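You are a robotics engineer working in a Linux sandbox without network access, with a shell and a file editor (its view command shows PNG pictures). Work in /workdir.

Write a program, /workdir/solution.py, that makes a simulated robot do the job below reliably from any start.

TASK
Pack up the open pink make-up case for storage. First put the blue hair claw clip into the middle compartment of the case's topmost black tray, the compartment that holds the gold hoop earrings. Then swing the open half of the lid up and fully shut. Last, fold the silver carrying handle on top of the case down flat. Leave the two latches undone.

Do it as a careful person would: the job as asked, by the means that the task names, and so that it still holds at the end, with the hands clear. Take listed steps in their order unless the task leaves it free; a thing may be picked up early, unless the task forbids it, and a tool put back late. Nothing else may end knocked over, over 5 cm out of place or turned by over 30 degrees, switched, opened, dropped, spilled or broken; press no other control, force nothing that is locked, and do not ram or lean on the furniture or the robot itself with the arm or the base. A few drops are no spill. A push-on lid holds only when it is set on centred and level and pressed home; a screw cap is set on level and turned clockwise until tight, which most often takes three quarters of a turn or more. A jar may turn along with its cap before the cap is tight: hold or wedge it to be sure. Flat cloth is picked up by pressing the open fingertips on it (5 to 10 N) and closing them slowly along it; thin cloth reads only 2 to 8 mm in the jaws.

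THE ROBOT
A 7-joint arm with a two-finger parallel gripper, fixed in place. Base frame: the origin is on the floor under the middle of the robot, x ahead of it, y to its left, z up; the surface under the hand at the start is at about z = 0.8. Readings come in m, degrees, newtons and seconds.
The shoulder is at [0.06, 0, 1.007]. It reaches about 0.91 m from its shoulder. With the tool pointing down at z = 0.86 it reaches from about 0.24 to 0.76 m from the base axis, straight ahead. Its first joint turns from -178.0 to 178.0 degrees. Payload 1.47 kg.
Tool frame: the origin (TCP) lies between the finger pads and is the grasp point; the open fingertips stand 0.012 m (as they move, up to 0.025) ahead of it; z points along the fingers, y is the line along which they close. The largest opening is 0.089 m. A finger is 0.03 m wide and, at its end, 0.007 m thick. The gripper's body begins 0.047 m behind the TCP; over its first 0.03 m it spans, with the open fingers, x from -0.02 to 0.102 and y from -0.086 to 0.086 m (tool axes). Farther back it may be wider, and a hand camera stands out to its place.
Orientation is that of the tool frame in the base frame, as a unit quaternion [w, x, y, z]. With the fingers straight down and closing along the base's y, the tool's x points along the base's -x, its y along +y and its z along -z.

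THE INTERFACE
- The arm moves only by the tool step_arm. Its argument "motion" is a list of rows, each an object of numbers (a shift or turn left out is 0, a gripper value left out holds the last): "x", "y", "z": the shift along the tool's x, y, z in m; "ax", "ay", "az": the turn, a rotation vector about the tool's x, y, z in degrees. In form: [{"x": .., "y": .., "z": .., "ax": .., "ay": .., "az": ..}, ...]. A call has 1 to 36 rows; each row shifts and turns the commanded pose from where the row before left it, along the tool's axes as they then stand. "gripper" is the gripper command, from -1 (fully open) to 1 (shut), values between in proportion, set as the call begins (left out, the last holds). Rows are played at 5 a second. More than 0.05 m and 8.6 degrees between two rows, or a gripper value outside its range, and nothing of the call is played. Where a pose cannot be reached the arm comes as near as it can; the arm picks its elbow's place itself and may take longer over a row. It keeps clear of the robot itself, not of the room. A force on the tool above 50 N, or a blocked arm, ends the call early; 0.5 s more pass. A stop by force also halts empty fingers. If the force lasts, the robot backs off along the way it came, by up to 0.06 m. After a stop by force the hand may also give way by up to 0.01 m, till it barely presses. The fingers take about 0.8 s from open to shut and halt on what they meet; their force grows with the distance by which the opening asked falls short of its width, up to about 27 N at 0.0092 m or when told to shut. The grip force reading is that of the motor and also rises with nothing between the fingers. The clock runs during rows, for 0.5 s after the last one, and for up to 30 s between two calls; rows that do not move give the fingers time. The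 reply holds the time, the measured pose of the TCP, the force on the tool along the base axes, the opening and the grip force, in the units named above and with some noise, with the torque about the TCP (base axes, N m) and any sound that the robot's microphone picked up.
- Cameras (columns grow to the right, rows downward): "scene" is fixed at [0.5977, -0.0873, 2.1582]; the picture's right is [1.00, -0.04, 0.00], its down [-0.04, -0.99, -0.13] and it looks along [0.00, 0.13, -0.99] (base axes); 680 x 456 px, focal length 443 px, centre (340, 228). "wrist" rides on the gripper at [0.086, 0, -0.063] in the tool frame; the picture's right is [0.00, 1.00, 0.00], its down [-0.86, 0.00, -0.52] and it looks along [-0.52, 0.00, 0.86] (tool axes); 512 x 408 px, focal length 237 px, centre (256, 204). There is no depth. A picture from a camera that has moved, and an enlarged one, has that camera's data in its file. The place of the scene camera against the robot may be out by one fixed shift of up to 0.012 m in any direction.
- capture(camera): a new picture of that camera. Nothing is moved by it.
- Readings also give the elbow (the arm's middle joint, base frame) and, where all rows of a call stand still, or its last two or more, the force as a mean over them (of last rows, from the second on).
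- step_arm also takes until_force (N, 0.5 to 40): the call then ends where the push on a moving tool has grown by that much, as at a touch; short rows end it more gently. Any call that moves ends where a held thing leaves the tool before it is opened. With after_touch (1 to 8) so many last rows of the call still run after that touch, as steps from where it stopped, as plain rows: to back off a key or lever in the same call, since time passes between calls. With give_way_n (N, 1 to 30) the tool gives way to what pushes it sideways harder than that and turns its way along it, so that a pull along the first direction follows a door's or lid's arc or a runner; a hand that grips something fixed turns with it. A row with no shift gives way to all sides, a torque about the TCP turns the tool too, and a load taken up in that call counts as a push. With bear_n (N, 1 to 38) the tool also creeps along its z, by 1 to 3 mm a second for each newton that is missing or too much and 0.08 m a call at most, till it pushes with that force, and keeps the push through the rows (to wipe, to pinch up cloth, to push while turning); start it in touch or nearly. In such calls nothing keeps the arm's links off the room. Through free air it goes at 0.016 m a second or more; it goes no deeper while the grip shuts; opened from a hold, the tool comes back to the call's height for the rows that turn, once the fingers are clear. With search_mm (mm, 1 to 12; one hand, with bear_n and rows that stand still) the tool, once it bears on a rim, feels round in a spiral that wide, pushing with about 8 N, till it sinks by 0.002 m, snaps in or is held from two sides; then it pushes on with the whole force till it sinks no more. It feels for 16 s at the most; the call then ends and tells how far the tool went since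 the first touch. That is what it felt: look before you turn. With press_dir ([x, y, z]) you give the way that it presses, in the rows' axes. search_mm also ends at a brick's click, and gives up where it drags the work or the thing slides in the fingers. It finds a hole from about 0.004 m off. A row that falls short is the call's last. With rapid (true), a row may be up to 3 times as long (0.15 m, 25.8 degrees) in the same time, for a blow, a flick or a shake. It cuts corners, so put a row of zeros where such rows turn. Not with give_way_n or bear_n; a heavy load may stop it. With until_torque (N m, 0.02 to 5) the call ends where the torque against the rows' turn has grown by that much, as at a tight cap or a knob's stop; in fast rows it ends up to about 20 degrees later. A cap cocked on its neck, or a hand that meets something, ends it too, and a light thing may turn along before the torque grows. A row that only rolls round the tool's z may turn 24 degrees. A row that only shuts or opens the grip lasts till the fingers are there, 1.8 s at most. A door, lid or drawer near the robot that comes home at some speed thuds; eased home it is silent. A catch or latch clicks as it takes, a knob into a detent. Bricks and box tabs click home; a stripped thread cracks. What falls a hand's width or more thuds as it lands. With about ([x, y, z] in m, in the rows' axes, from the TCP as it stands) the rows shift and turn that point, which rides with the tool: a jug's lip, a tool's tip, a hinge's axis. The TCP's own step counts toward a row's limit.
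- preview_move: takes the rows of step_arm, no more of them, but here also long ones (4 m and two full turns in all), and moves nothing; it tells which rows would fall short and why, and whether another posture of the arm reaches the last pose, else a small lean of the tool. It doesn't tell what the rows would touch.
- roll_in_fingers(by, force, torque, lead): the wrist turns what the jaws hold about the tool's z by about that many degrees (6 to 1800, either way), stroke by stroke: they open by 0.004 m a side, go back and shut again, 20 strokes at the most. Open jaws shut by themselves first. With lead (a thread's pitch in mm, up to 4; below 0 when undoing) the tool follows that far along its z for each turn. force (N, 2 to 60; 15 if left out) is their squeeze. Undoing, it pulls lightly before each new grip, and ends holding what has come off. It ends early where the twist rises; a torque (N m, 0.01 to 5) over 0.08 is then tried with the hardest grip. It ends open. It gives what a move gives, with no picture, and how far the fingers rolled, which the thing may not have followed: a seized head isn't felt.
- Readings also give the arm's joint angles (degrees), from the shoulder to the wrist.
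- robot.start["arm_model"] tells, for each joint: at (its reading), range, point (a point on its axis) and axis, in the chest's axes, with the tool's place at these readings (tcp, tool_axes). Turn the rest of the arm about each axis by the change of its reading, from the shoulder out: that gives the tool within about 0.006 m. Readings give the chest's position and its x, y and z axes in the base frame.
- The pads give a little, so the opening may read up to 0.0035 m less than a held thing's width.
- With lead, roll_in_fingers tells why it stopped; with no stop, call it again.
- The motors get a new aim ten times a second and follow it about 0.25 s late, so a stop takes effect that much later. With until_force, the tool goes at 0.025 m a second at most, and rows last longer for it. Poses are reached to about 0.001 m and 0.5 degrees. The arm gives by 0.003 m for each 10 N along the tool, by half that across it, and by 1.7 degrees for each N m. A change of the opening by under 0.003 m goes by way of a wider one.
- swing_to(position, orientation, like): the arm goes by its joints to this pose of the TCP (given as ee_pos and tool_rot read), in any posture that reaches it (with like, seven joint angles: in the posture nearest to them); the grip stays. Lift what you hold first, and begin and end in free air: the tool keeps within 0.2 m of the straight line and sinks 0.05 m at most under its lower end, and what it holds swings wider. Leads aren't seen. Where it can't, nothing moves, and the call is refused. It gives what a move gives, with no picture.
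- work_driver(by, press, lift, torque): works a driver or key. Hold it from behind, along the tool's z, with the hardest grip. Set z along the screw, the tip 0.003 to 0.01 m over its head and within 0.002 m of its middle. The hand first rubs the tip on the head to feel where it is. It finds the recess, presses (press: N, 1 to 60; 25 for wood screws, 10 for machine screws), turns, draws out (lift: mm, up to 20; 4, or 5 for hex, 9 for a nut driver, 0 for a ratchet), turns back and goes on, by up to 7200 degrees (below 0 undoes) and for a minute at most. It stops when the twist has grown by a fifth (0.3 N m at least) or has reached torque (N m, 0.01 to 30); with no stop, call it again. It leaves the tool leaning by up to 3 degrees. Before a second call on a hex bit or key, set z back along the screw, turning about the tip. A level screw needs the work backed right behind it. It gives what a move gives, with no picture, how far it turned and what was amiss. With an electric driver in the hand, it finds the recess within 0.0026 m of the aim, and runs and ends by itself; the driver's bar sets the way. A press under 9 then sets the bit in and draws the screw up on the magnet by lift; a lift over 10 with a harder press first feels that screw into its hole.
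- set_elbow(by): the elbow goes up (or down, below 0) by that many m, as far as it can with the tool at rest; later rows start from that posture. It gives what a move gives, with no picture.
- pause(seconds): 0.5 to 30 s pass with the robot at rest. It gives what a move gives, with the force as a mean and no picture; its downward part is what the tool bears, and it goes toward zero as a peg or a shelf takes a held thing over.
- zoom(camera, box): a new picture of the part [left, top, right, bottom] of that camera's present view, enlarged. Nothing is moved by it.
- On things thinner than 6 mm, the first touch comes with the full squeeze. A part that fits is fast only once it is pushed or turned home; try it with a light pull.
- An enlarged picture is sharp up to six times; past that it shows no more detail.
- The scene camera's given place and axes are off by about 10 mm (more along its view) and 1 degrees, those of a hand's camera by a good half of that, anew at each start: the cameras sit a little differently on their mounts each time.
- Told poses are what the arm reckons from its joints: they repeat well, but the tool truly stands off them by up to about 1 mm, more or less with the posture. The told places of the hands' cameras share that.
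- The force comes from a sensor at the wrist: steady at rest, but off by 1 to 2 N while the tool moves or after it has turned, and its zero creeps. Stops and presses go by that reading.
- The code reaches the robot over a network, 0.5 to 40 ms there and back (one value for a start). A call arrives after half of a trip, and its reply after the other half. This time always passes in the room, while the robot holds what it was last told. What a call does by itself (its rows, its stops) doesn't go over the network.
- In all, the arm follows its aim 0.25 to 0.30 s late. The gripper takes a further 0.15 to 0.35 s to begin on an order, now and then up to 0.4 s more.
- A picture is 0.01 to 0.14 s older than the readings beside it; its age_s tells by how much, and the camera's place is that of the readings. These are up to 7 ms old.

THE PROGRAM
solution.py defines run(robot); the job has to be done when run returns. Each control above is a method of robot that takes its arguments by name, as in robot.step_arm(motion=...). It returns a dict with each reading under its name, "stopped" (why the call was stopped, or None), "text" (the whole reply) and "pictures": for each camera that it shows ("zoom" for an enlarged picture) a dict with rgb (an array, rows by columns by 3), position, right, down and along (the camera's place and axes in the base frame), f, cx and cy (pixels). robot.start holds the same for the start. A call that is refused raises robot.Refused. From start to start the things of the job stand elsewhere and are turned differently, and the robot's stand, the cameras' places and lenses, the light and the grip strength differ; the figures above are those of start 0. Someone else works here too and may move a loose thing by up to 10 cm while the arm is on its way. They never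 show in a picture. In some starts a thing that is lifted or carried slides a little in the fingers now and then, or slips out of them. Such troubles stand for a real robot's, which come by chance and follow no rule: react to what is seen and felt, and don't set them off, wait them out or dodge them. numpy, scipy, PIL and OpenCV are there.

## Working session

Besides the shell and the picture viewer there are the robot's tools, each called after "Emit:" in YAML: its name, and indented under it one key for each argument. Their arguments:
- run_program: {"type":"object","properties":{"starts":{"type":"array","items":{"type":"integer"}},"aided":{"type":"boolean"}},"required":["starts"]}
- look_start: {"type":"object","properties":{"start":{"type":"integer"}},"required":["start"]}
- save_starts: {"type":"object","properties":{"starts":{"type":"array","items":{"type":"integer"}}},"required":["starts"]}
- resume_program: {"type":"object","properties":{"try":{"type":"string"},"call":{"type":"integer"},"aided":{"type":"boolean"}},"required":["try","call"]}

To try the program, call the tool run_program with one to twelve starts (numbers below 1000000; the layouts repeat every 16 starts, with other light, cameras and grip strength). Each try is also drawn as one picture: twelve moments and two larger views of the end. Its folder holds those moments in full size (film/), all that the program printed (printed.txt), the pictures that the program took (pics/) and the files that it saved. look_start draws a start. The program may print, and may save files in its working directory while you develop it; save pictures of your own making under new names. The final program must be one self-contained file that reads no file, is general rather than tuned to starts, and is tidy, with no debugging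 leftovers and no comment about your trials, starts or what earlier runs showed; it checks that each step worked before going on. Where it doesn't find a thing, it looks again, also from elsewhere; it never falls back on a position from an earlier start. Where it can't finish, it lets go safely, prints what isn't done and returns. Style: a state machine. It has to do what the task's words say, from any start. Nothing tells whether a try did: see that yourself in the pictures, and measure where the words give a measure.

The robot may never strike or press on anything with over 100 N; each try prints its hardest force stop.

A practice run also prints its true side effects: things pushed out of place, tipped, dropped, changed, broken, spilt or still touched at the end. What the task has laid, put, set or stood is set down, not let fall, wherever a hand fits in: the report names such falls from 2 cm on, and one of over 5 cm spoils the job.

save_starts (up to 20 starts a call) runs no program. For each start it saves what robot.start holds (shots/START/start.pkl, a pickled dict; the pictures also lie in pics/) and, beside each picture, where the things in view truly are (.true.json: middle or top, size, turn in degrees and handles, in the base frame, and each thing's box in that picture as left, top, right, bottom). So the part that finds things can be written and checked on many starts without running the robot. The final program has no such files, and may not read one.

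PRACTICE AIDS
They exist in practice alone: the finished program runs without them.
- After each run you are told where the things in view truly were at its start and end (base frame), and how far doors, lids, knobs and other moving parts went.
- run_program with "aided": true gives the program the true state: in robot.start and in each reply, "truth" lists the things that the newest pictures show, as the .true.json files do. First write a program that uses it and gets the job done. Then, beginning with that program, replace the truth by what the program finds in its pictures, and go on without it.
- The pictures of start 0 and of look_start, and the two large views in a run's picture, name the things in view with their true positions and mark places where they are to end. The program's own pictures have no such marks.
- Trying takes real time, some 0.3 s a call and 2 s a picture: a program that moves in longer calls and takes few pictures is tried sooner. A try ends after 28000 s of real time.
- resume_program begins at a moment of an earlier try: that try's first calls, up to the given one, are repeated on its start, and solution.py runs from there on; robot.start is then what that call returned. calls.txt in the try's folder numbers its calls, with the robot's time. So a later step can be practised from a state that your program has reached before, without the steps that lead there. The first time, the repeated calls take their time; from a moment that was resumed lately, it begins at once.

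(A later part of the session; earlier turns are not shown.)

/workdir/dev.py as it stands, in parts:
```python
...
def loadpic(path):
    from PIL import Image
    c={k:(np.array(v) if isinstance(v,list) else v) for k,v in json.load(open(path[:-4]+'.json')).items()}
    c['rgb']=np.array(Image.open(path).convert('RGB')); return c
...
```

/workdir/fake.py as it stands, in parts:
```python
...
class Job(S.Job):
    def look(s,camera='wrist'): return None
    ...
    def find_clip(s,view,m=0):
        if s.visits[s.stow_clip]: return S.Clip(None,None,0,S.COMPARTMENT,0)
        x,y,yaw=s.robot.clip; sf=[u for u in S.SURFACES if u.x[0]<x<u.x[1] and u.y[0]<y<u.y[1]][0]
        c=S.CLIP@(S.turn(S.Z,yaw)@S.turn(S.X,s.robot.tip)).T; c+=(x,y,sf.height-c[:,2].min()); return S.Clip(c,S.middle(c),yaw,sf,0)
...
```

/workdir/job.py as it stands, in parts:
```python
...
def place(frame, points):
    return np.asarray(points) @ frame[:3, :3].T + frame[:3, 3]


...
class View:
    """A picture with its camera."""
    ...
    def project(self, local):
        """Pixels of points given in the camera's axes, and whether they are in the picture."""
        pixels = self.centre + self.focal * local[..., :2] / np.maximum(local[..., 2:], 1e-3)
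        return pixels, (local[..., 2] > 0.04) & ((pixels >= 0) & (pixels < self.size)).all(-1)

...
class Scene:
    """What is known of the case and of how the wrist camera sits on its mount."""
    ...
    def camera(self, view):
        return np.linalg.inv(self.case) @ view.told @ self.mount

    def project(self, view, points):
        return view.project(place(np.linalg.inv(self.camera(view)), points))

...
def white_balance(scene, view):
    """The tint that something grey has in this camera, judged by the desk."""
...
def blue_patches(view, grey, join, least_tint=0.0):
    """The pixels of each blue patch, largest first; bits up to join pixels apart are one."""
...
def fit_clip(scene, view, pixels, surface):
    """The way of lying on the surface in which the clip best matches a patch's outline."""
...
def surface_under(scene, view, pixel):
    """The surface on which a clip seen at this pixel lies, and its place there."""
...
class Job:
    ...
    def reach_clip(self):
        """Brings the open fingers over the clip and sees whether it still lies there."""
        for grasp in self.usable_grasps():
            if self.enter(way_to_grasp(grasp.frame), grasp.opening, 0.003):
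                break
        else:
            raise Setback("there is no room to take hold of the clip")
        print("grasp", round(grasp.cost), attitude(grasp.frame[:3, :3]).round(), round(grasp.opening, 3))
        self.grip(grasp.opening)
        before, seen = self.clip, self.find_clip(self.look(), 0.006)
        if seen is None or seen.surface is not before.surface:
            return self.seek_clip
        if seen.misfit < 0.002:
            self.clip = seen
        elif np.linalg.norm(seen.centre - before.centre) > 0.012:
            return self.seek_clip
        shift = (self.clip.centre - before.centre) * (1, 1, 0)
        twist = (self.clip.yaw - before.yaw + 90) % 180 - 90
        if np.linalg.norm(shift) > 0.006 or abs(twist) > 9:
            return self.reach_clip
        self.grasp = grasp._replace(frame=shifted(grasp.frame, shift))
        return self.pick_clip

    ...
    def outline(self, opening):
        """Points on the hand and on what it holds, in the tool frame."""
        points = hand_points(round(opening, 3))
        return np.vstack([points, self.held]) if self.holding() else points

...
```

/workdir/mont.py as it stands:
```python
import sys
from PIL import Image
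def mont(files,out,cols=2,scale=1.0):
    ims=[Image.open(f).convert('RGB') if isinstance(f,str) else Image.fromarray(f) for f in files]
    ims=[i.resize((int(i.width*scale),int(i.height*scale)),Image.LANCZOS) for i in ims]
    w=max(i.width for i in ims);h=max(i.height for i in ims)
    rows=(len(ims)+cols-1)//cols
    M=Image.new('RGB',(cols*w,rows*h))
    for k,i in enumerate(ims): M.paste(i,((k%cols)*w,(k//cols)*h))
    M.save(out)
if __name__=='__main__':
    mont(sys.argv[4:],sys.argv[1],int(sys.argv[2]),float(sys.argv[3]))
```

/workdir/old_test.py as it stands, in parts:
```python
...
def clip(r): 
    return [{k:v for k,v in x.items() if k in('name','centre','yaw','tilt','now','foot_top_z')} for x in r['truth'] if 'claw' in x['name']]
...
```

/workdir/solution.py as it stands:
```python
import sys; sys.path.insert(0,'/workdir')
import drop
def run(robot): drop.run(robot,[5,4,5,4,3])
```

```bash
cd /workdir && sed -n 760,1049p job.py
```

```text
        for tilt in (41, 44, 47, 50):
            carry, way = way_to_tray(self.tool, tilt), way_into_tray(tilt, points)
            if self.enter(carry + way, self.opening, 0.003):
                break
        else:
            raise Setback("the tray is out of reach")
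        if self.tool[0, 3] < -HALF_LENGTH:
            self.confirm_case()
        self.cross(polyline(carry + way[:1], 0.045))
        self.move(way[1:-1], 0.01, until_force=6)
        self.go(polyline([self.tool, way[-1], shifted(way[-1], -0.022 * Z)], 0.0015), until_force=2.5)
        height = place(self.tool, points)[:, 2].min() - TRAY_FLOOR
        print("touch", round(height, 4), bool(self.reading["stopped"]), self.reading["force"])
        if not self.holding():
            raise Setback("the clip slipped out")
        if height > 0.028:
            raise Setback("the hand met something above the tray's floor")
        self.grip(self.opening + 0.012)
        self.held = None
        self.move(way[-2::-1], 0.01)
        self.move([shifted(way[0], (0, -0.04, 0.02))], 0.02)
        self.trail = []
        return self.seek_clip

    def check_lid(self):
        for viewpoint in END_VIEWS:
            if not self.travel(viewpoint, needed=False):
                continue
            view = self.look()
            fits = [self.scene.with_lid(angle).fitted([view], Scene.LATER_SPREAD, (12, 6, 4))
                    for angle in (0, 6, 12, 18, 24, 30, LID_OPEN)]
            scene, hits = max(fits, key=lambda fit: fit[1].sum())
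            print("lid", scene.values[:5].round(4), hits)
            if hits[:3].sum() >= 25 and hits[3:].sum() >= 20:
                self.scene = scene
                self.done["lid shut"] = scene.lid_angle < 1.2
                return self.check_handle if self.done["lid shut"] else self.shut_lid
        self.case_known = False
        raise Setback("the lid is not where it was expected")

    def shut_lid(self):
        """Lifts the lid round its hinge on the shut fingers and eases it home."""
        self.grip(0)
        ways = (way_round_lid(heading, self.scene.lid_angle) for heading in (30, 38, 20, 5))
        way = self.enter_first(ways, 0.0, 0.008, "the lid", touching="lid")
        self.move(way[1:], 0.015, until_force=15)
        print("swept", self.reading["force"])
        shut = behind_lid(0, 0)
        self.go(line(self.tool, shifted(shut, 0.012 * Y), 0.001), until_force=4)
        print("home", (self.tool - shut)[:3, 3].round(4), bool(self.reading["stopped"]), self.reading["force"])
        away = shifted(shut, -0.035 * Y)
        self.move([away, shifted(away, -0.06 * X)], 0.015)
        self.scene, self.trail = self.scene.with_lid(0), []
        return self.check_lid

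    def check_handle(self):
        for viewpoint in TOP_VIEWS:
            if self.travel(viewpoint, needed=False):
                angle = handle_angle(self.scene, self.zoom(self.look(), sleeve(70), 0.09))
                print("handle", angle)
                self.done["handle folded"] = angle > HANDLE_FLAT - 8
                return None if self.done["handle folded"] else self.fold_handle
        raise Setback("the handle cannot be looked at")

    def fold_handle(self):
        """Leads the handle's grip round its pivot with the fingertips and presses it down."""
        self.grip(0)
        for angles in ((45, 70), (45, 60), (35, 60), (35, 50), (25, 50)):
            way = way_round_handle(*angles)
            if self.enter(way, 0.0, 0.006, touching="handle"):
                break
        else:
            raise Setback("the handle is out of reach")
        self.move(way[1:], 0.005, until_force=15)
        print("swept", angles, self.reading["force"])
        flat = behind_handle(*angles, HANDLE_FLAT)
        self.go(polyline([self.tool, flat, shifted(flat, -0.008 * Z)], 0.001), until_force=4)
        print("home", (self.tool - flat)[:3, 3].round(4), bool(self.reading["stopped"]), self.reading["force"])
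        self.move([shifted(flat, 0.02 * Z), shifted(flat, (-0.04, -0.06, 0.07))], 0.015)
        self.trail = []
        return self.check_handle

    # ---- endings

    def withdraw(self):
        """Backs out the way the hand came, as far as the last place in free air."""
        way, self.trail = self.trail[::-1], []
        if way:
            self.go(polyline([self.tool] + way))
        self.trail = []
        self.raise_elbow()

    def put_back(self):
        """Sets a clip that is still in the hand down on the desk."""
        if not self.holding():
            return
        above = stance(-0.33, self.clip.centre[1].clip(-0.2, 0.2), 0.08, 0, 0, -90)
        self.travel(above)
        self.go(line(above, shifted(above, -0.06 * Z), 0.002), until_force=3)
        self.grip(self.opening + 0.02)
        self.held = None
        self.move([above])

    def park(self):
        if self.case_known:
            self.travel(stance(-0.33, -0.08, 0.56, 0, 45, 0))

    # ---- looking

    def look(self, camera="wrist"):
        return View(self.robot.capture(camera=camera)["pictures"][camera])

    def scale(self, view, spot):
        """Pixels to the metre at that spot."""
        return view.focal / place(np.linalg.inv(self.scene.camera(view)), spot)[2]

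    def zoom(self, view, spot, reach):
        """An enlarged picture that shows at least that far round the spot."""
        half = view.size / view.size[1] * np.clip(reach * self.scale(view, spot), 34, 200)
        centre = np.clip(self.scene.project(view, spot)[0], half, view.size - half)
        box = np.r_[centre - half, centre + half].astype(int).tolist()
        return View(self.robot.zoom(camera="wrist", box=box)["pictures"]["zoom"])

    def find_clip(self, view, most_misfit=0.003):
        """The clip, if a blue patch in the view has its size and outline."""
        for patch in blue_patches(view, self.grey, 5):
            surface, spot = surface_under(self.scene, view, patch.mean(0))
            if surface is None or not 1e-4 < len(patch) / self.scale(view, spot) ** 2 < 25e-4:
                continue
            close = self.zoom(view, spot, 0.04)
            join = int(0.006 * self.scale(close, spot))
            for outline in blue_patches(close, self.grey, join, 0.09)[:2]:
                clip = fit_clip(self.scene, close, outline, surface)
                print("clip", clip.centre.round(4), clip.yaw, round(clip.misfit * 1000, 2))
                if clip.misfit < most_misfit:
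                    return clip
        return None

    def confirm_case(self):
        scene, hits = self.scene.fitted([self.look()], Scene.LATER_SPREAD, (12, 6, 4))
        print("confirm", (scene.values - self.scene.values)[:5].round(4), hits)
        if hits.sum() < 5 or distance(scene.case, self.scene.case) > 0.01:
            self.case_known = False
            raise Setback("the case is no longer where it was")

    # ---- moving

    @property
    def tool(self):
        w, x, y, z = self.reading["tool_rot"]
        measured = pose(Rotation.from_quat((x, y, z, w)).as_matrix(), self.reading["ee_pos"])
        return np.linalg.inv(self.scene.case) @ measured

    @property
    def opening(self):
        return float(np.clip(self.reading["gripper_width"], 0, FULL_OPENING))

    def holding(self):
        return self.held is not None and self.opening > 0.008

    def grip(self, opening):
        command = float(np.clip(1 - 2 * opening / FULL_OPENING, -1, 1))
        self.reading = self.robot.step_arm(motion=[{}] * 7, gripper=command)

    def raise_elbow(self):
        """The elbow wanders aside as the hand rolls; from on top, most ways are open to it."""
        self.reading = self.robot.set_elbow(by=0.3)

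    def go(self, path, **options):
        """Plays the path and tells whether the hand came to its end."""
        self.trail = self.trail or [self.tool]
        for first in range(0, len(path), MOST_ROWS):
            part = path[first:first + MOST_ROWS]
            self.reading = self.robot.step_arm(motion=rows_along([self.tool] + part), **options)
            apart = [distance(self.tool, goal) for goal in part]
            self.trail += part[:np.argmin(apart)]
            if self.reading["stopped"] or apart[-1] > 0.008:
                return False
        return True

    def move(self, corners, step=0.04, **options):
        if not self.go(polyline([self.tool] + corners, step), **options):
            raise Setback(self.reading["stopped"] or "the arm fell short")

    def room(self, points, radii=0, touching=None):
        """The least distance to the obstacles, other than the one that is to be touched."""
        least = gap(points, FIXED_BOXES + ([] if touching == "handle" else [HANDLE_BOX]), radii)
        if touching == "lid":
            return least
        on_lid = place(lid_frame(-self.scene.lid_angle), points)
        return min(least, gap(on_lid, LID_BOXES, radii))

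    def outline(self, opening):
        """Points on the hand and on what it holds, in the tool frame."""
        points = hand_points(round(opening, 3))
        return np.vstack([points, self.held]) if self.holding() else points

    def hand_room(self, path, opening, touching=None):
        points = self.outline(opening)
        return self.room(np.vstack([place(frame, points) for frame in path]), 0, touching)

    def postures(self, path):
        joints = np.radians(self.reading["joint angles"])
        return self.arm.follow(joints, [self.scene.case @ frame for frame in path])

    def strain(self, postures, touching=None):
        """How near the joints come to their limits; infinite if the arm cannot go that way."""
        if not postures:
            return np.inf
        balls = place(np.linalg.inv(self.scene.case), [self.arm.balls(q) for q in postures])
        if self.room(balls, Arm.BALL_RADII, touching) < 0.005:
            return np.inf
        loads = (((np.degrees(postures) - EASY_POSTURE) / EASY_RANGE) ** 6).sum(1)
        return loads[len(loads) // 3:].max() + loads[-1] + len(postures) / 200

    def usable_grasps(self, most=12):
        """Simple grasps that the arm can reach, those with room and little strain first."""
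        usable = []
        for grasp in grasps(self.clip):
            way = way_to_grasp(grasp.frame)
            if any(self.hand_room(way[1:], gape) < 0.003 for gape in (grasp.opening, grasp.width)):
                continue
            room = self.hand_room(polyline(way, 0.01), grasp.opening)
            if room < 0.003:
                continue
            arrivals = [self.postures(path[::3] + way) for path in crossings(self.tool, way[0])]
            strain = min(self.strain(postures and postures[-2:]) for postures in arrivals)
            if strain < np.inf:
                cost = grasp.cost + 5 * strain + 5000 * max(0, 0.01 - room)
                usable.append(grasp._replace(cost=cost))
            if len(usable) == most:
                break
        return sorted(usable, key=lambda grasp: grasp.cost)

    def route(self, goal, opening, onward, touching):
        """An easy and free path to the goal from which the arm can go onward, or None."""
        wanted = min(0.025, self.hand_room([self.tool, goal], opening) - 0.003)
        best, least = None, np.inf
        for count, path in enumerate(routes(self.tool, goal)):
            if self.hand_room(path, opening) >= wanted:
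                strain = self.strain(self.postures(path + onward), touching)
                if strain < least:
                    best, least = path, strain
            if least < (8 if self.holding() else 1.5 + count / 25):
                break
        self.last_strain = least
        return best

    def cross(self, path):
        """Plays a path through free air, where a stop needs only a short step back."""
        self.trail = []
        arrived = self.go(path + path[-1:])
        self.trail = [] if arrived else self.trail[-2:]
        if not arrived:
            raise Setback(self.reading["stopped"] or "the arm fell short")

    def enter(self, way, opening, margin, touching=None):
        """Goes to the start of the way, if the hand can then follow it with that margin."""
        onward = polyline(way)
        if self.hand_room(way + polyline(way, 0.01), opening, touching) < margin:
            return False
        path = self.route(way[0], max(opening, self.opening), onward, touching)
        if path is None or self.falls_short(path + onward):
            return False
        self.cross(path)
        return True

    def falls_short(self, path):
        """Asks the robot, which alone knows where it would meet itself."""
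        picked = path[::-int(np.ceil(len(path) / MOST_ROWS))][::-1]
        reply = self.robot.preview_move(motion=rows_along([self.tool] + picked))
        if "would fall short" in reply:
            print("PREVIEW", reply["text"][:400])
        return "would fall short" in reply

    def enter_first(self, ways, opening, margin, aim_name, touching=None):
        for way in ways:
            if self.enter(way, opening, margin, touching):
                return way
        raise Setback(f"{aim_name} is out of reach")

    def travel(self, goal, needed=True):
        arrived = self.enter([goal], self.opening, 0.015)
        if needed and not arrived:
            raise Setback("there is no free way")
        return arrived


def run(robot):
    Job(robot).run()
```

```bash
cd /workdir && ls runs/014_start14 runs/014_start14/pics | head -80; cat drop.py
```

```text
runs/014_start14:
calls.txt
film
film.png
log.txt
pics
printed.txt
solution.py

runs/014_start14/pics:
000_scene.json
000_scene.png
000_wrist.json
000_wrist.png
001_scene.json
001_scene.png
002_wrist.json
002_wrist.png
004_scene.json
004_scene.png
005_wrist.json
005_wrist.png
009_wrist.json
009_wrist.png
012_wrist.json
012_wrist.png
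016_wrist.json
016_wrist.png
021_wrist.json
021_wrist.png
022_zoom.json
022_zoom.png
028_wrist.json
028_wrist.png
029_zoom.json
029_zoom.png
038_wrist.json
038_wrist.png
048_wrist.json
048_wrist.png
049_zoom.json
049_zoom.png
055_wrist.json
055_wrist.png
056_zoom.json
056_zoom.png
061_wrist.json
061_wrist.png
062_zoom.json
062_zoom.png
078_wrist.json
078_wrist.png
079_zoom.json
079_zoom.png
086_wrist.json
086_wrist.png
087_zoom.json
087_zoom.png
094_wrist.json
094_wrist.png
095_zoom.json
095_zoom.png
102_wrist.json
102_wrist.png
103_zoom.json
103_zoom.png
108_wrist.json
108_wrist.png
109_zoom.json
109_zoom.png
115_wrist.json
115_wrist.png
116_zoom.json
116_zoom.png
121_wrist.json
121_wrist.png
122_zoom.json
122_zoom.png
128_wrist.json
128_wrist.png
import sys; sys.path.insert(0,'/workdir')
import numpy as np, contextlib, job as S
class J(S.Job):
    MOST_VISITS=10
    plan=[]; dropped=0
    def look(s,camera='wrist'):
        r=s.robot.capture(camera=camera)
        for t in r.get('truth',[]) or []:
            if isinstance(t,dict) and t.get('name')=='hair claw clip' and s.case_known:
                c=S.place(np.linalg.inv(s.scene.case),t.get('centre',t.get('middle')))
                if not hasattr(s,'lastc') or np.linalg.norm(c-s.lastc)>.003: print('  true',c.round(3),t.get('yaw'))
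                s.lastc=c
        return S.View(r['pictures'][camera])
    def cross(s,path):
        if s.holding() and path[-1][0,3]>-0.05 and len(path)>10 and s.plan:
            k=len(path)-s.plan.pop(0); s.go(path[:k]); at=s.tool[:3,3]
            s.reading=s.robot.step_arm(motion=S.rows_along([s.tool]+path[k:k+3]),gripper=-0.1)
            print('DROP from',at.round(3),'to',s.tool[:3,3].round(3)); s.grip(0); s.trail=[]
            raise S.Setback('dropped')
        super().cross(path)
    def check_lid(s): print('STOWED'); return None
    def park(s): pass
def run(robot,plan):
    with open('log.txt','w',buffering=1) as f, contextlib.redirect_stdout(f):
        j=J(robot); j.plan=list(plan); j.run()
_rc=J.reach_clip
def reach_clip(s):
    try: return _rc(s)
    except S.Setback as e:
        if 'no room' in str(e): print(e); return None
        raise
J.reach_clip=reach_clip
```

```bash
cd /workdir && python3 mont.py /tmp/m.png 2 1.0 runs/014_start14/pics/078_wrist.png runs/014_start14/pics/079_zoom.png runs/014_start14/pics/086_wrist.png runs/014_start14/pics/087_zoom.png
```

```text
(no output)
```

View /tmp/m.png

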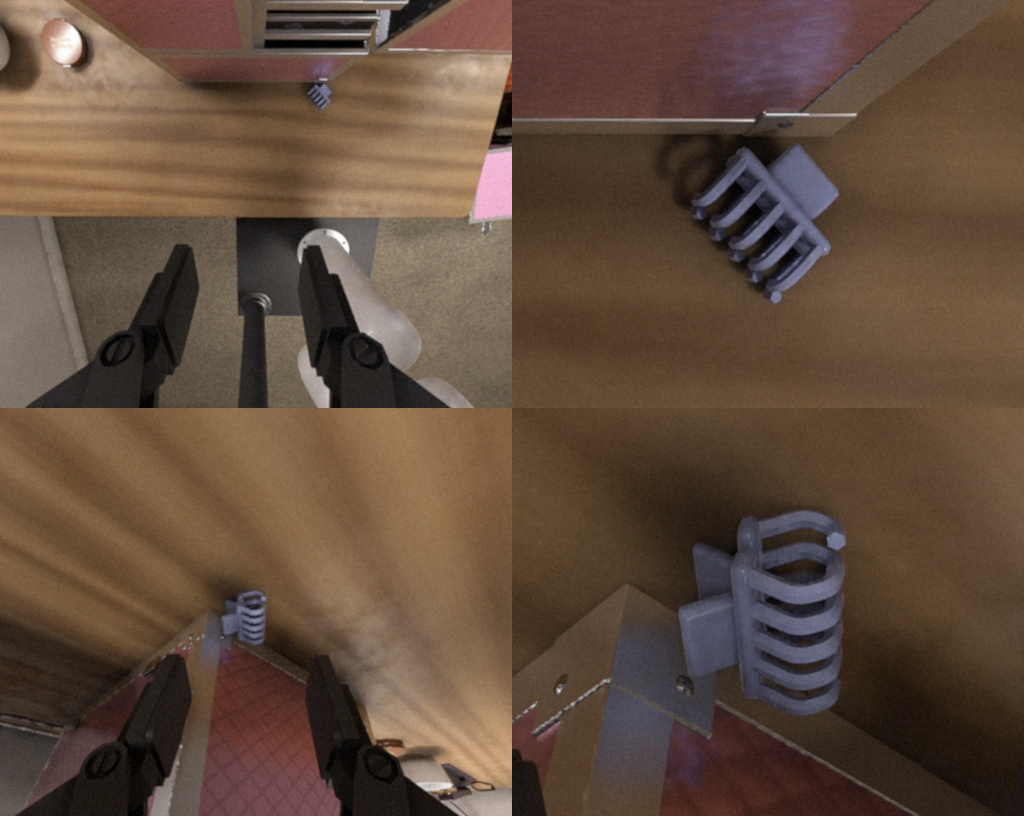

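```bash
cd /workdir && cp job.py job_bak1.py && python3 - <<'E'
s=open('job.py').read()
old=s[s.index("        before, seen = self.clip, self.find_clip(self.look(), 0.006)"):s.index("        shift = (self.clip.centre - before.centre) * (1, 1, 0)")]
new='''        before, view = self.clip, self.look()
        seen = self.find_clip(view, 0.002)
        if seen is not None and seen.surface is before.surface:
            self.clip = seen
        elif not self.blue_covers(view, before):
            return self.seek_clip
'''
s=s.replace(old,new)
s=s.replace('''    def confirm_case(self):''','''    def blue_covers(self, view, clip):
        """Whether there is blue where the clip lay; a reflection can spoil its outline."""
        core = self.scene.project(view, (clip.corners + clip.centre) / 2)[0]
        hulls = [cv2.convexHull(np.float32(patch)) for patch in blue_patches(view, self.grey, 5)]
        return any(all(cv2.pointPolygonTest(hull, pixel, False) > 0 for pixel in core.tolist())
                   for hull in hulls)

    def confirm_case(self):''')
open('job.py','w').write(s)
E
cat fake.py | head -120; cat tblue.py | head -50
```

```text
"""kinematic stand-in: checks reach, routes and clearances for every stand"""
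import sys,time,pickle,json,io,contextlib; sys.path.insert(0,'/workdir')
import numpy as np, job as S, dev
from scipy.spatial.transform import Rotation as Rot
np.set_printoptions(precision=3,suppress=True,linewidth=170)
class Fake:
    class Refused(Exception): pass
    def __init__(s,n):
        s.start=pickle.load(open(f'/workdir/shots/{n}/start.pkl','rb')); s.arm=S.Arm(s.start)
        s.arm.high[3]=np.radians(176)
        s.q=np.radians(s.start['arm_model']['at']); s.w=.0888; s.t=0; s.tip=0; s.obj=0; s.Q=[]
        th=json.load(open(f'/workdir/shots/{n}/pics/000_scene.true.json'))['things']+json.load(open(f'/workdir/shots/{n}/pics/000_wrist.true.json'))['things']
        s.C=dev.case_from_truth(th); s.C[2,3]=.8; s.yaw=np.degrees(np.arctan2(s.C[1,0],s.C[0,0]))
        c=[x for x in th if x['name']=='hair claw clip'][0]
        s.clip=(*S.place(np.linalg.inv(s.C),c['centre'])[:2],c['yaw']-s.yaw)
    def step_arm(s,motion,gripper=None,**kw):
        M=s.arm.forward(s.q)[0]; assert 1<=len(motion)<=36
        if gripper is not None: s.w=max(s.obj,.0888*(1-gripper)/2)
        for r in motion:
            d=np.array([r.get(k,0) for k in 'x y z ax ay az'.split()])
            assert np.linalg.norm(d[:3])<.05 and np.linalg.norm(d[3:])<8.6,d
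            M=M@S.pose(S.turn(d[3:],1),d[:3]); q=s.arm.follow(s.q,[M]); s.t+=max(.2,np.linalg.norm(d[:3])/.025*('until_force' in kw))
            if q is None: print('SHORT'); break
            s.q=q[0]; s.Q.append(s.q)
        M=s.arm.forward(s.q)[0]; s.t+=.5
        return {'ee_pos':M[:3,3],'tool_rot':dev.R2q(M[:3,:3]),'joint angles':np.degrees(s.q),'gripper_width':s.w,'stopped':None,'time':round(s.t,1),'force':[0,0,0]}
    def preview_move(s,motion): return {}
    def set_elbow(s,by):
        M=s.arm.forward(s.q)[0]
        for _ in range(80):
            T,P,A=s.arm.forward(s.q); J=np.r_[np.cross(A,T[:3,3]-P).T,A.T]; n=np.linalg.svd(J)[2][-1]
            g=np.cross(A[:3],P[3]-P[:3])[:,2]@n[:3]
            if abs(g)<.015: break
            q=s.arm.follow(np.clip(s.q+.04*np.sign(g)*n,s.arm.low,s.arm.high),[M])
            if q is None: break
            s.q=q[0]
        return s.step_arm([{}])
class Job(S.Job):
    def look(s,camera='wrist'): return None
    def zoom(s,*a): return None
    def confirm_case(s): pass
    def survey(s):
        here=s.tool; s.move([S.pose(here[:3,:3],(0.27,0.6*here[1,3],1.33))]); r=s.robot
        s.scene=S.Scene([*r.C[:3,3],r.yaw,92,0,0,0,0,0,0]); s.trail=[]; return s.measure
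    def measure(s):
        for v in S.MEASURING_VIEWS: s.travel(v)
        s.case_known=True; return s.next_step()
    def find_clip(s,view,m=0):
        if s.visits[s.stow_clip]: return S.Clip(None,None,0,S.COMPARTMENT,0)
        x,y,yaw=s.robot.clip; sf=[u for u in S.SURFACES if u.x[0]<x<u.x[1] and u.y[0]<y<u.y[1]][0]
        c=S.CLIP@(S.turn(S.Z,yaw)@S.turn(S.X,s.robot.tip)).T; c+=(x,y,sf.height-c[:,2].min()); return S.Clip(c,S.middle(c),yaw,sf,0)
    def grip(s,o):
        s.robot.obj=.024 if (o==0 and not s.done['clip stowed']) else 0; super().grip(o)
    def check_lid(s):
        if not s.travel(S.END_VIEWS[0],False): print('NO endview')
        s.done['lid shut']=s.scene.lid_angle<1
        return s.check_handle if s.done['lid shut'] else s.shut_lid
    def check_handle(s):
        if not s.travel(S.TOP_VIEWS[0],False): print('NO topview')
        s.done['handle folded']=s.visits[s.fold_handle]>0
        return None if s.done['handle folded'] else s.fold_handle
    def enter(s,way,*a,**k):
        ok=super().enter(way,*a,**k); s.log.append(f' {s.last_strain:.1f}' if ok else '-'); return ok
def trial(n,clip=None,verbose=False,tip=0):
    r=Fake(n); r.tip=tip
    if clip is not None: r.clip=clip
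    j=Job(r); j.log=[]; o=io.StringIO(); t=time.time()
    with contextlib.redirect_stdout(o): j.run()
    L=o.getvalue().split('\n')
    if verbose: print(o.getvalue())
    Q=np.degrees(r.Q)
    print(n,np.round(r.clip,2),''.join(j.log)[:110],[l for l in L if l and l.split()[0] not in('STATE','grip','touch','swept','home','grasp')][:4],'T',round(r.t),'cpu',round(time.time()-t,1),'J4',Q[:,3].min().round(),Q[:,3].max().round(),'max',np.abs(Q).max(0).round())
if __name__=='__main__':
    for n in (map(int,sys.argv[1:]) if sys.argv[1:] else range(16)): trial(n,verbose=len(sys.argv)==2)
import sys,glob,re,json,numpy as np,cv2, job as S, dev
for d in sys.argv[1:]:
    t=open(d+('/log.txt' if glob.glob(d+'/log.txt') else '/printed.txt')).read()
    m=re.search(r'measure (\[.*?\])',t)
    if not m: continue
    sc=S.Scene(json.loads(m.group(1))); W=sorted(glob.glob(d+'/pics/*wrist.png'))
    grey=np.median([S.white_balance(sc,S.View(dev.loadpic(w))) for w in W[1:3]],axis=0)
    out=[]
    for z in sorted(glob.glob(d+'/pics/*zoom.png'))[:16]:
        v=S.View(dev.loadpic(z)); sf,spot=S.surface_under(sc,v,v.size/2)
        if sf is None: continue
        scale=v.focal/S.place(np.linalg.inv(sc.camera(v)),spot)[2]
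        P=S.blue_patches(v,grey,int(.006*scale))
        if not P: continue
        c,r=P[0].astype(int).T; ti=(v.tint[r,c]-grey).min(-1)
        out.append(f"h{sf.height:.2f} t{np.median(ti):.2f} b{np.median(v.rgb[r,c,2]):.0f} f{len(P[0])/cv2.contourArea(cv2.convexHull(P[0].astype(np.float32))):.2f} m{S.fit_clip(sc,v,P[0],sf).misfit*1e3:.1f}")
    print(d,' | '.join(out))
```

```bash
cd /workdir && cat > /tmp/t1.py <<'E'
import sys; sys.path.insert(0,'/workdir')
import re,json,glob,numpy as np, job as S, dev
d='runs/014_start14'
t=open(d+'/log.txt').read()
sc=S.Scene(json.loads(re.search(r'measure (\[.*?\])',t).group(1))); W=sorted(glob.glob(d+'/pics/*wrist.png'))
grey=np.median([S.white_balance(sc,S.View(dev.loadpic(w))) for w in W[1:3]],axis=0)
v=S.View(dev.loadpic(d+'/pics/079_zoom.png')); sf,spot=S.surface_under(sc,v,v.size/2)
scale=v.focal/S.place(np.linalg.inv(sc.camera(v)),spot)[2]
clip=S.fit_clip(sc,v,S.blue_patches(v,grey,int(.006*scale),.09)[0],sf); print(clip.centre,clip.yaw,clip.misfit)
j=S.Job.__new__(S.Job); j.scene=sc; j.grey=grey
for n in ('078','086','094','102'):
    v=S.View(dev.loadpic(d+f'/pics/{n}_wrist.png'))
    print(n,[j.blue_covers(v,clip._replace(corners=clip.corners+s,centre=clip.centre+s)) for s in np.array([(0,0,0),(.005,0,0),(-.005,0,0),(0,.005,0),(0,-.005,0),(.015,0,0),(-.015,0,0),(0,.015,0),(0,-.015,0)])])
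E
python3 /tmp/t1.py; python3 fake.py
```

```text
[-0.2176 -0.1168  0.013 ] 45 0.0014612872809695594
078 [True, True, False, False, True, False, False, False, False]
086 [True, True, True, True, True, True, False, False, False]
094 [False, False, False, False, False, False, False, False, False]
102 [True, True, True, True, True, True, False, False, False]
0 [ -0.26   0.04 -31.  ]  0.3 0.1 0.4 0.1 0.4 1.2 0.3 0.3 3.9 0.3 0.1 0.5 1.6 0.1 ['The case is packed.'] T 152 cpu 13.1 J4 52.0 161.0 max [100. 101. 116. 161.  83. 139. 154.]
1 [ -0.31  -0.24 128.  ]  0.3 0.2 0.4 0.1 0.8 0.8 0.1 0.6 2.8 0.7 0.1 0.2 0.1 0.1 ['The case is packed.'] T 134 cpu 5.0 J4 72.0 170.0 max [ 78.  96. 103. 170.  57. 137. 145.]
2 [ -0.43   0.16 -79.  ]  0.4 0.2 0.7 0.2 0.9 0.8 0.2 0.4 3.1 0.5 0.1 0.2 0.1 0.1 ['The case is packed.'] T 139 cpu 7.3 J4 45.0 157.0 max [ 77.  95. 103. 157.  66. 138. 150.]
3 [ -0.3    0.23 140.  ]  0.3 0.1 0.4 0.1 0.2 1.0 0.1 0.4 3.1 0.6 0.1 0.2 0.1 0.1 ['The case is packed.'] T 136 cpu 5.9 J4 64.0 159.0 max [ 72.  93. 105. 159.  61. 134. 153.]
4 [ -0.3    0.11 -84.  ]  0.8 0.4 0.4 0.2 0.5 0.3 0.1 0.3 1.5 0.3 0.1 0.2 0.1 0.1 ['The case is packed.'] T 135 cpu 1.9 J4 58.0 151.0 max [ 62.  78. 104. 151.  77. 133. 147.]
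5 [ -0.37  -0.15 149.  ]  0.4 0.2 0.4 0.2 2.4 0.9 0.2 0.5 2.8 0.7 0.1 0.2 0.1 0.1 ['The case is packed.'] T 140 cpu 9.0 J4 53.0 172.0 max [100.  91. 102. 172.  62. 139. 150.]
6 [ -0.33   0.08 -42.  ]  0.3 0.2 0.2 0.1 0.2 0.7 0.1 0.3 2.2 0.3 0.1 0.2 0.1 0.1 ['The case is packed.'] T 135 cpu 3.3 J4 59.0 152.0 max [ 78.  88. 100. 152.  74. 137. 140.]
7 [  -0.34   -0.12 -122.  ]  0.6 0.4 0.3 0.2 1.1 0.3 0.1 0.3 1.4 0.3 0.1 0.2 0.1 0.1 ['The case is packed.'] T 135 cpu 1.7 J4 59.0 160.0 max [ 62.  78. 105. 160.  77. 133. 152.]
8 [  -0.44   -0.03 -129.  ]  0.5 0.3 0.5 0.2 1.2 0.9 0.2 0.5 3.3 0.6 0.1 0.5 7.6 24.0 ['The case is packed.'] T 150 cpu 18.5 J4 38.0 164.0 max [ 66.  98. 166. 164.  87. 131. 162.]
9 [  -0.26   -0.07 -163.  ]  0.4 0.3 0.6 0.2 2.5 1.7 0.2 1.1 2.8 1.4 0.1 0.1 0.1 0.2 ['The case is packed.'] T 150 cpu 9.3 J4 68.0 170.0 max [100.  88. 102. 170.  82. 139. 154.]
10 [ -0.33   0.17 -13.  ]  0.4 0.2 0.3 0.1 0.1 0.7 0.2 0.2 2.7 0.2 0.1 0.5 3.1 19.1 ['The case is packed.'] T 139 cpu 13.3 J4 43.0 146.0 max [ 53.  95. 160. 146.  91. 132. 150.]
11 [ -0.35   0.19 115.  ]  0.3 0.2 0.6 0.2 0.7 0.9 0.1 0.8 1.9 1.6 0.2 0.1 0.1 0.3 ['The case is packed.'] T 139 cpu 6.8 J4 51.0 160.0 max [ 72.  81.  97. 160.  65. 134. 152.]
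12 [-0.44 -0.02  6.  ]  0.5 0.2 0.9 0.2 2.2 1.0 5.6 20.2 15.6 20.5 0.4 1.6 0.1 0.1 ['The case is packed.'] T 153 cpu 33.0 J4 36.0 171.0 max [110.  85. 160. 171.  98. 142. 153.]
13 [-0.35 -0.21 37.  ]  0.2 0.1 0.4 0.1 1.6 1.3 0.1 0.3 3.0 0.6 0.1 0.2 0.1 0.1 ['The case is packed.'] T 140 cpu 6.3 J4 43.0 168.0 max [ 81.  89. 105. 168.  59. 134. 160.]
14 [ -0.31  -0.11 -15.  ]  0.4 0.3 0.6 0.2 1.9 1.0 0.1 1.1 2.9 1.4 0.1 0.1 0.1 0.2 ['The case is packed.'] T 139 cpu 7.1 J4 67.0 169.0 max [100.  89. 102. 169.  51. 139. 148.]
15 [ -0.35   0.06 114.  ]  0.4 0.2 0.4 0.2 0.5 0.8 0.1 0.5 2.6 0.7 0.1 0.2 0.1 0.1 ['The case is packed.'] T 138 cpu 6.5 J4 53.0 158.0 max [100.  90. 102. 158.  63. 139. 148.]
```

```bash
cd /workdir && cp job.py solution.py && cat rep.py
```

```text
import sys,glob,re
for d in sorted(glob.glob(f'/workdir/runs/{sys.argv[1]}_*')):
    L=open(d+'/printed.txt').read().split('\n')
    print('==',d.split('/')[-1],' | '.join(re.sub(r'\s+',' ',l)[:int(sys.argv[2]) if len(sys.argv)>2 else 120] for l in L if l and not l.startswith(('STATE','swept'))))
```

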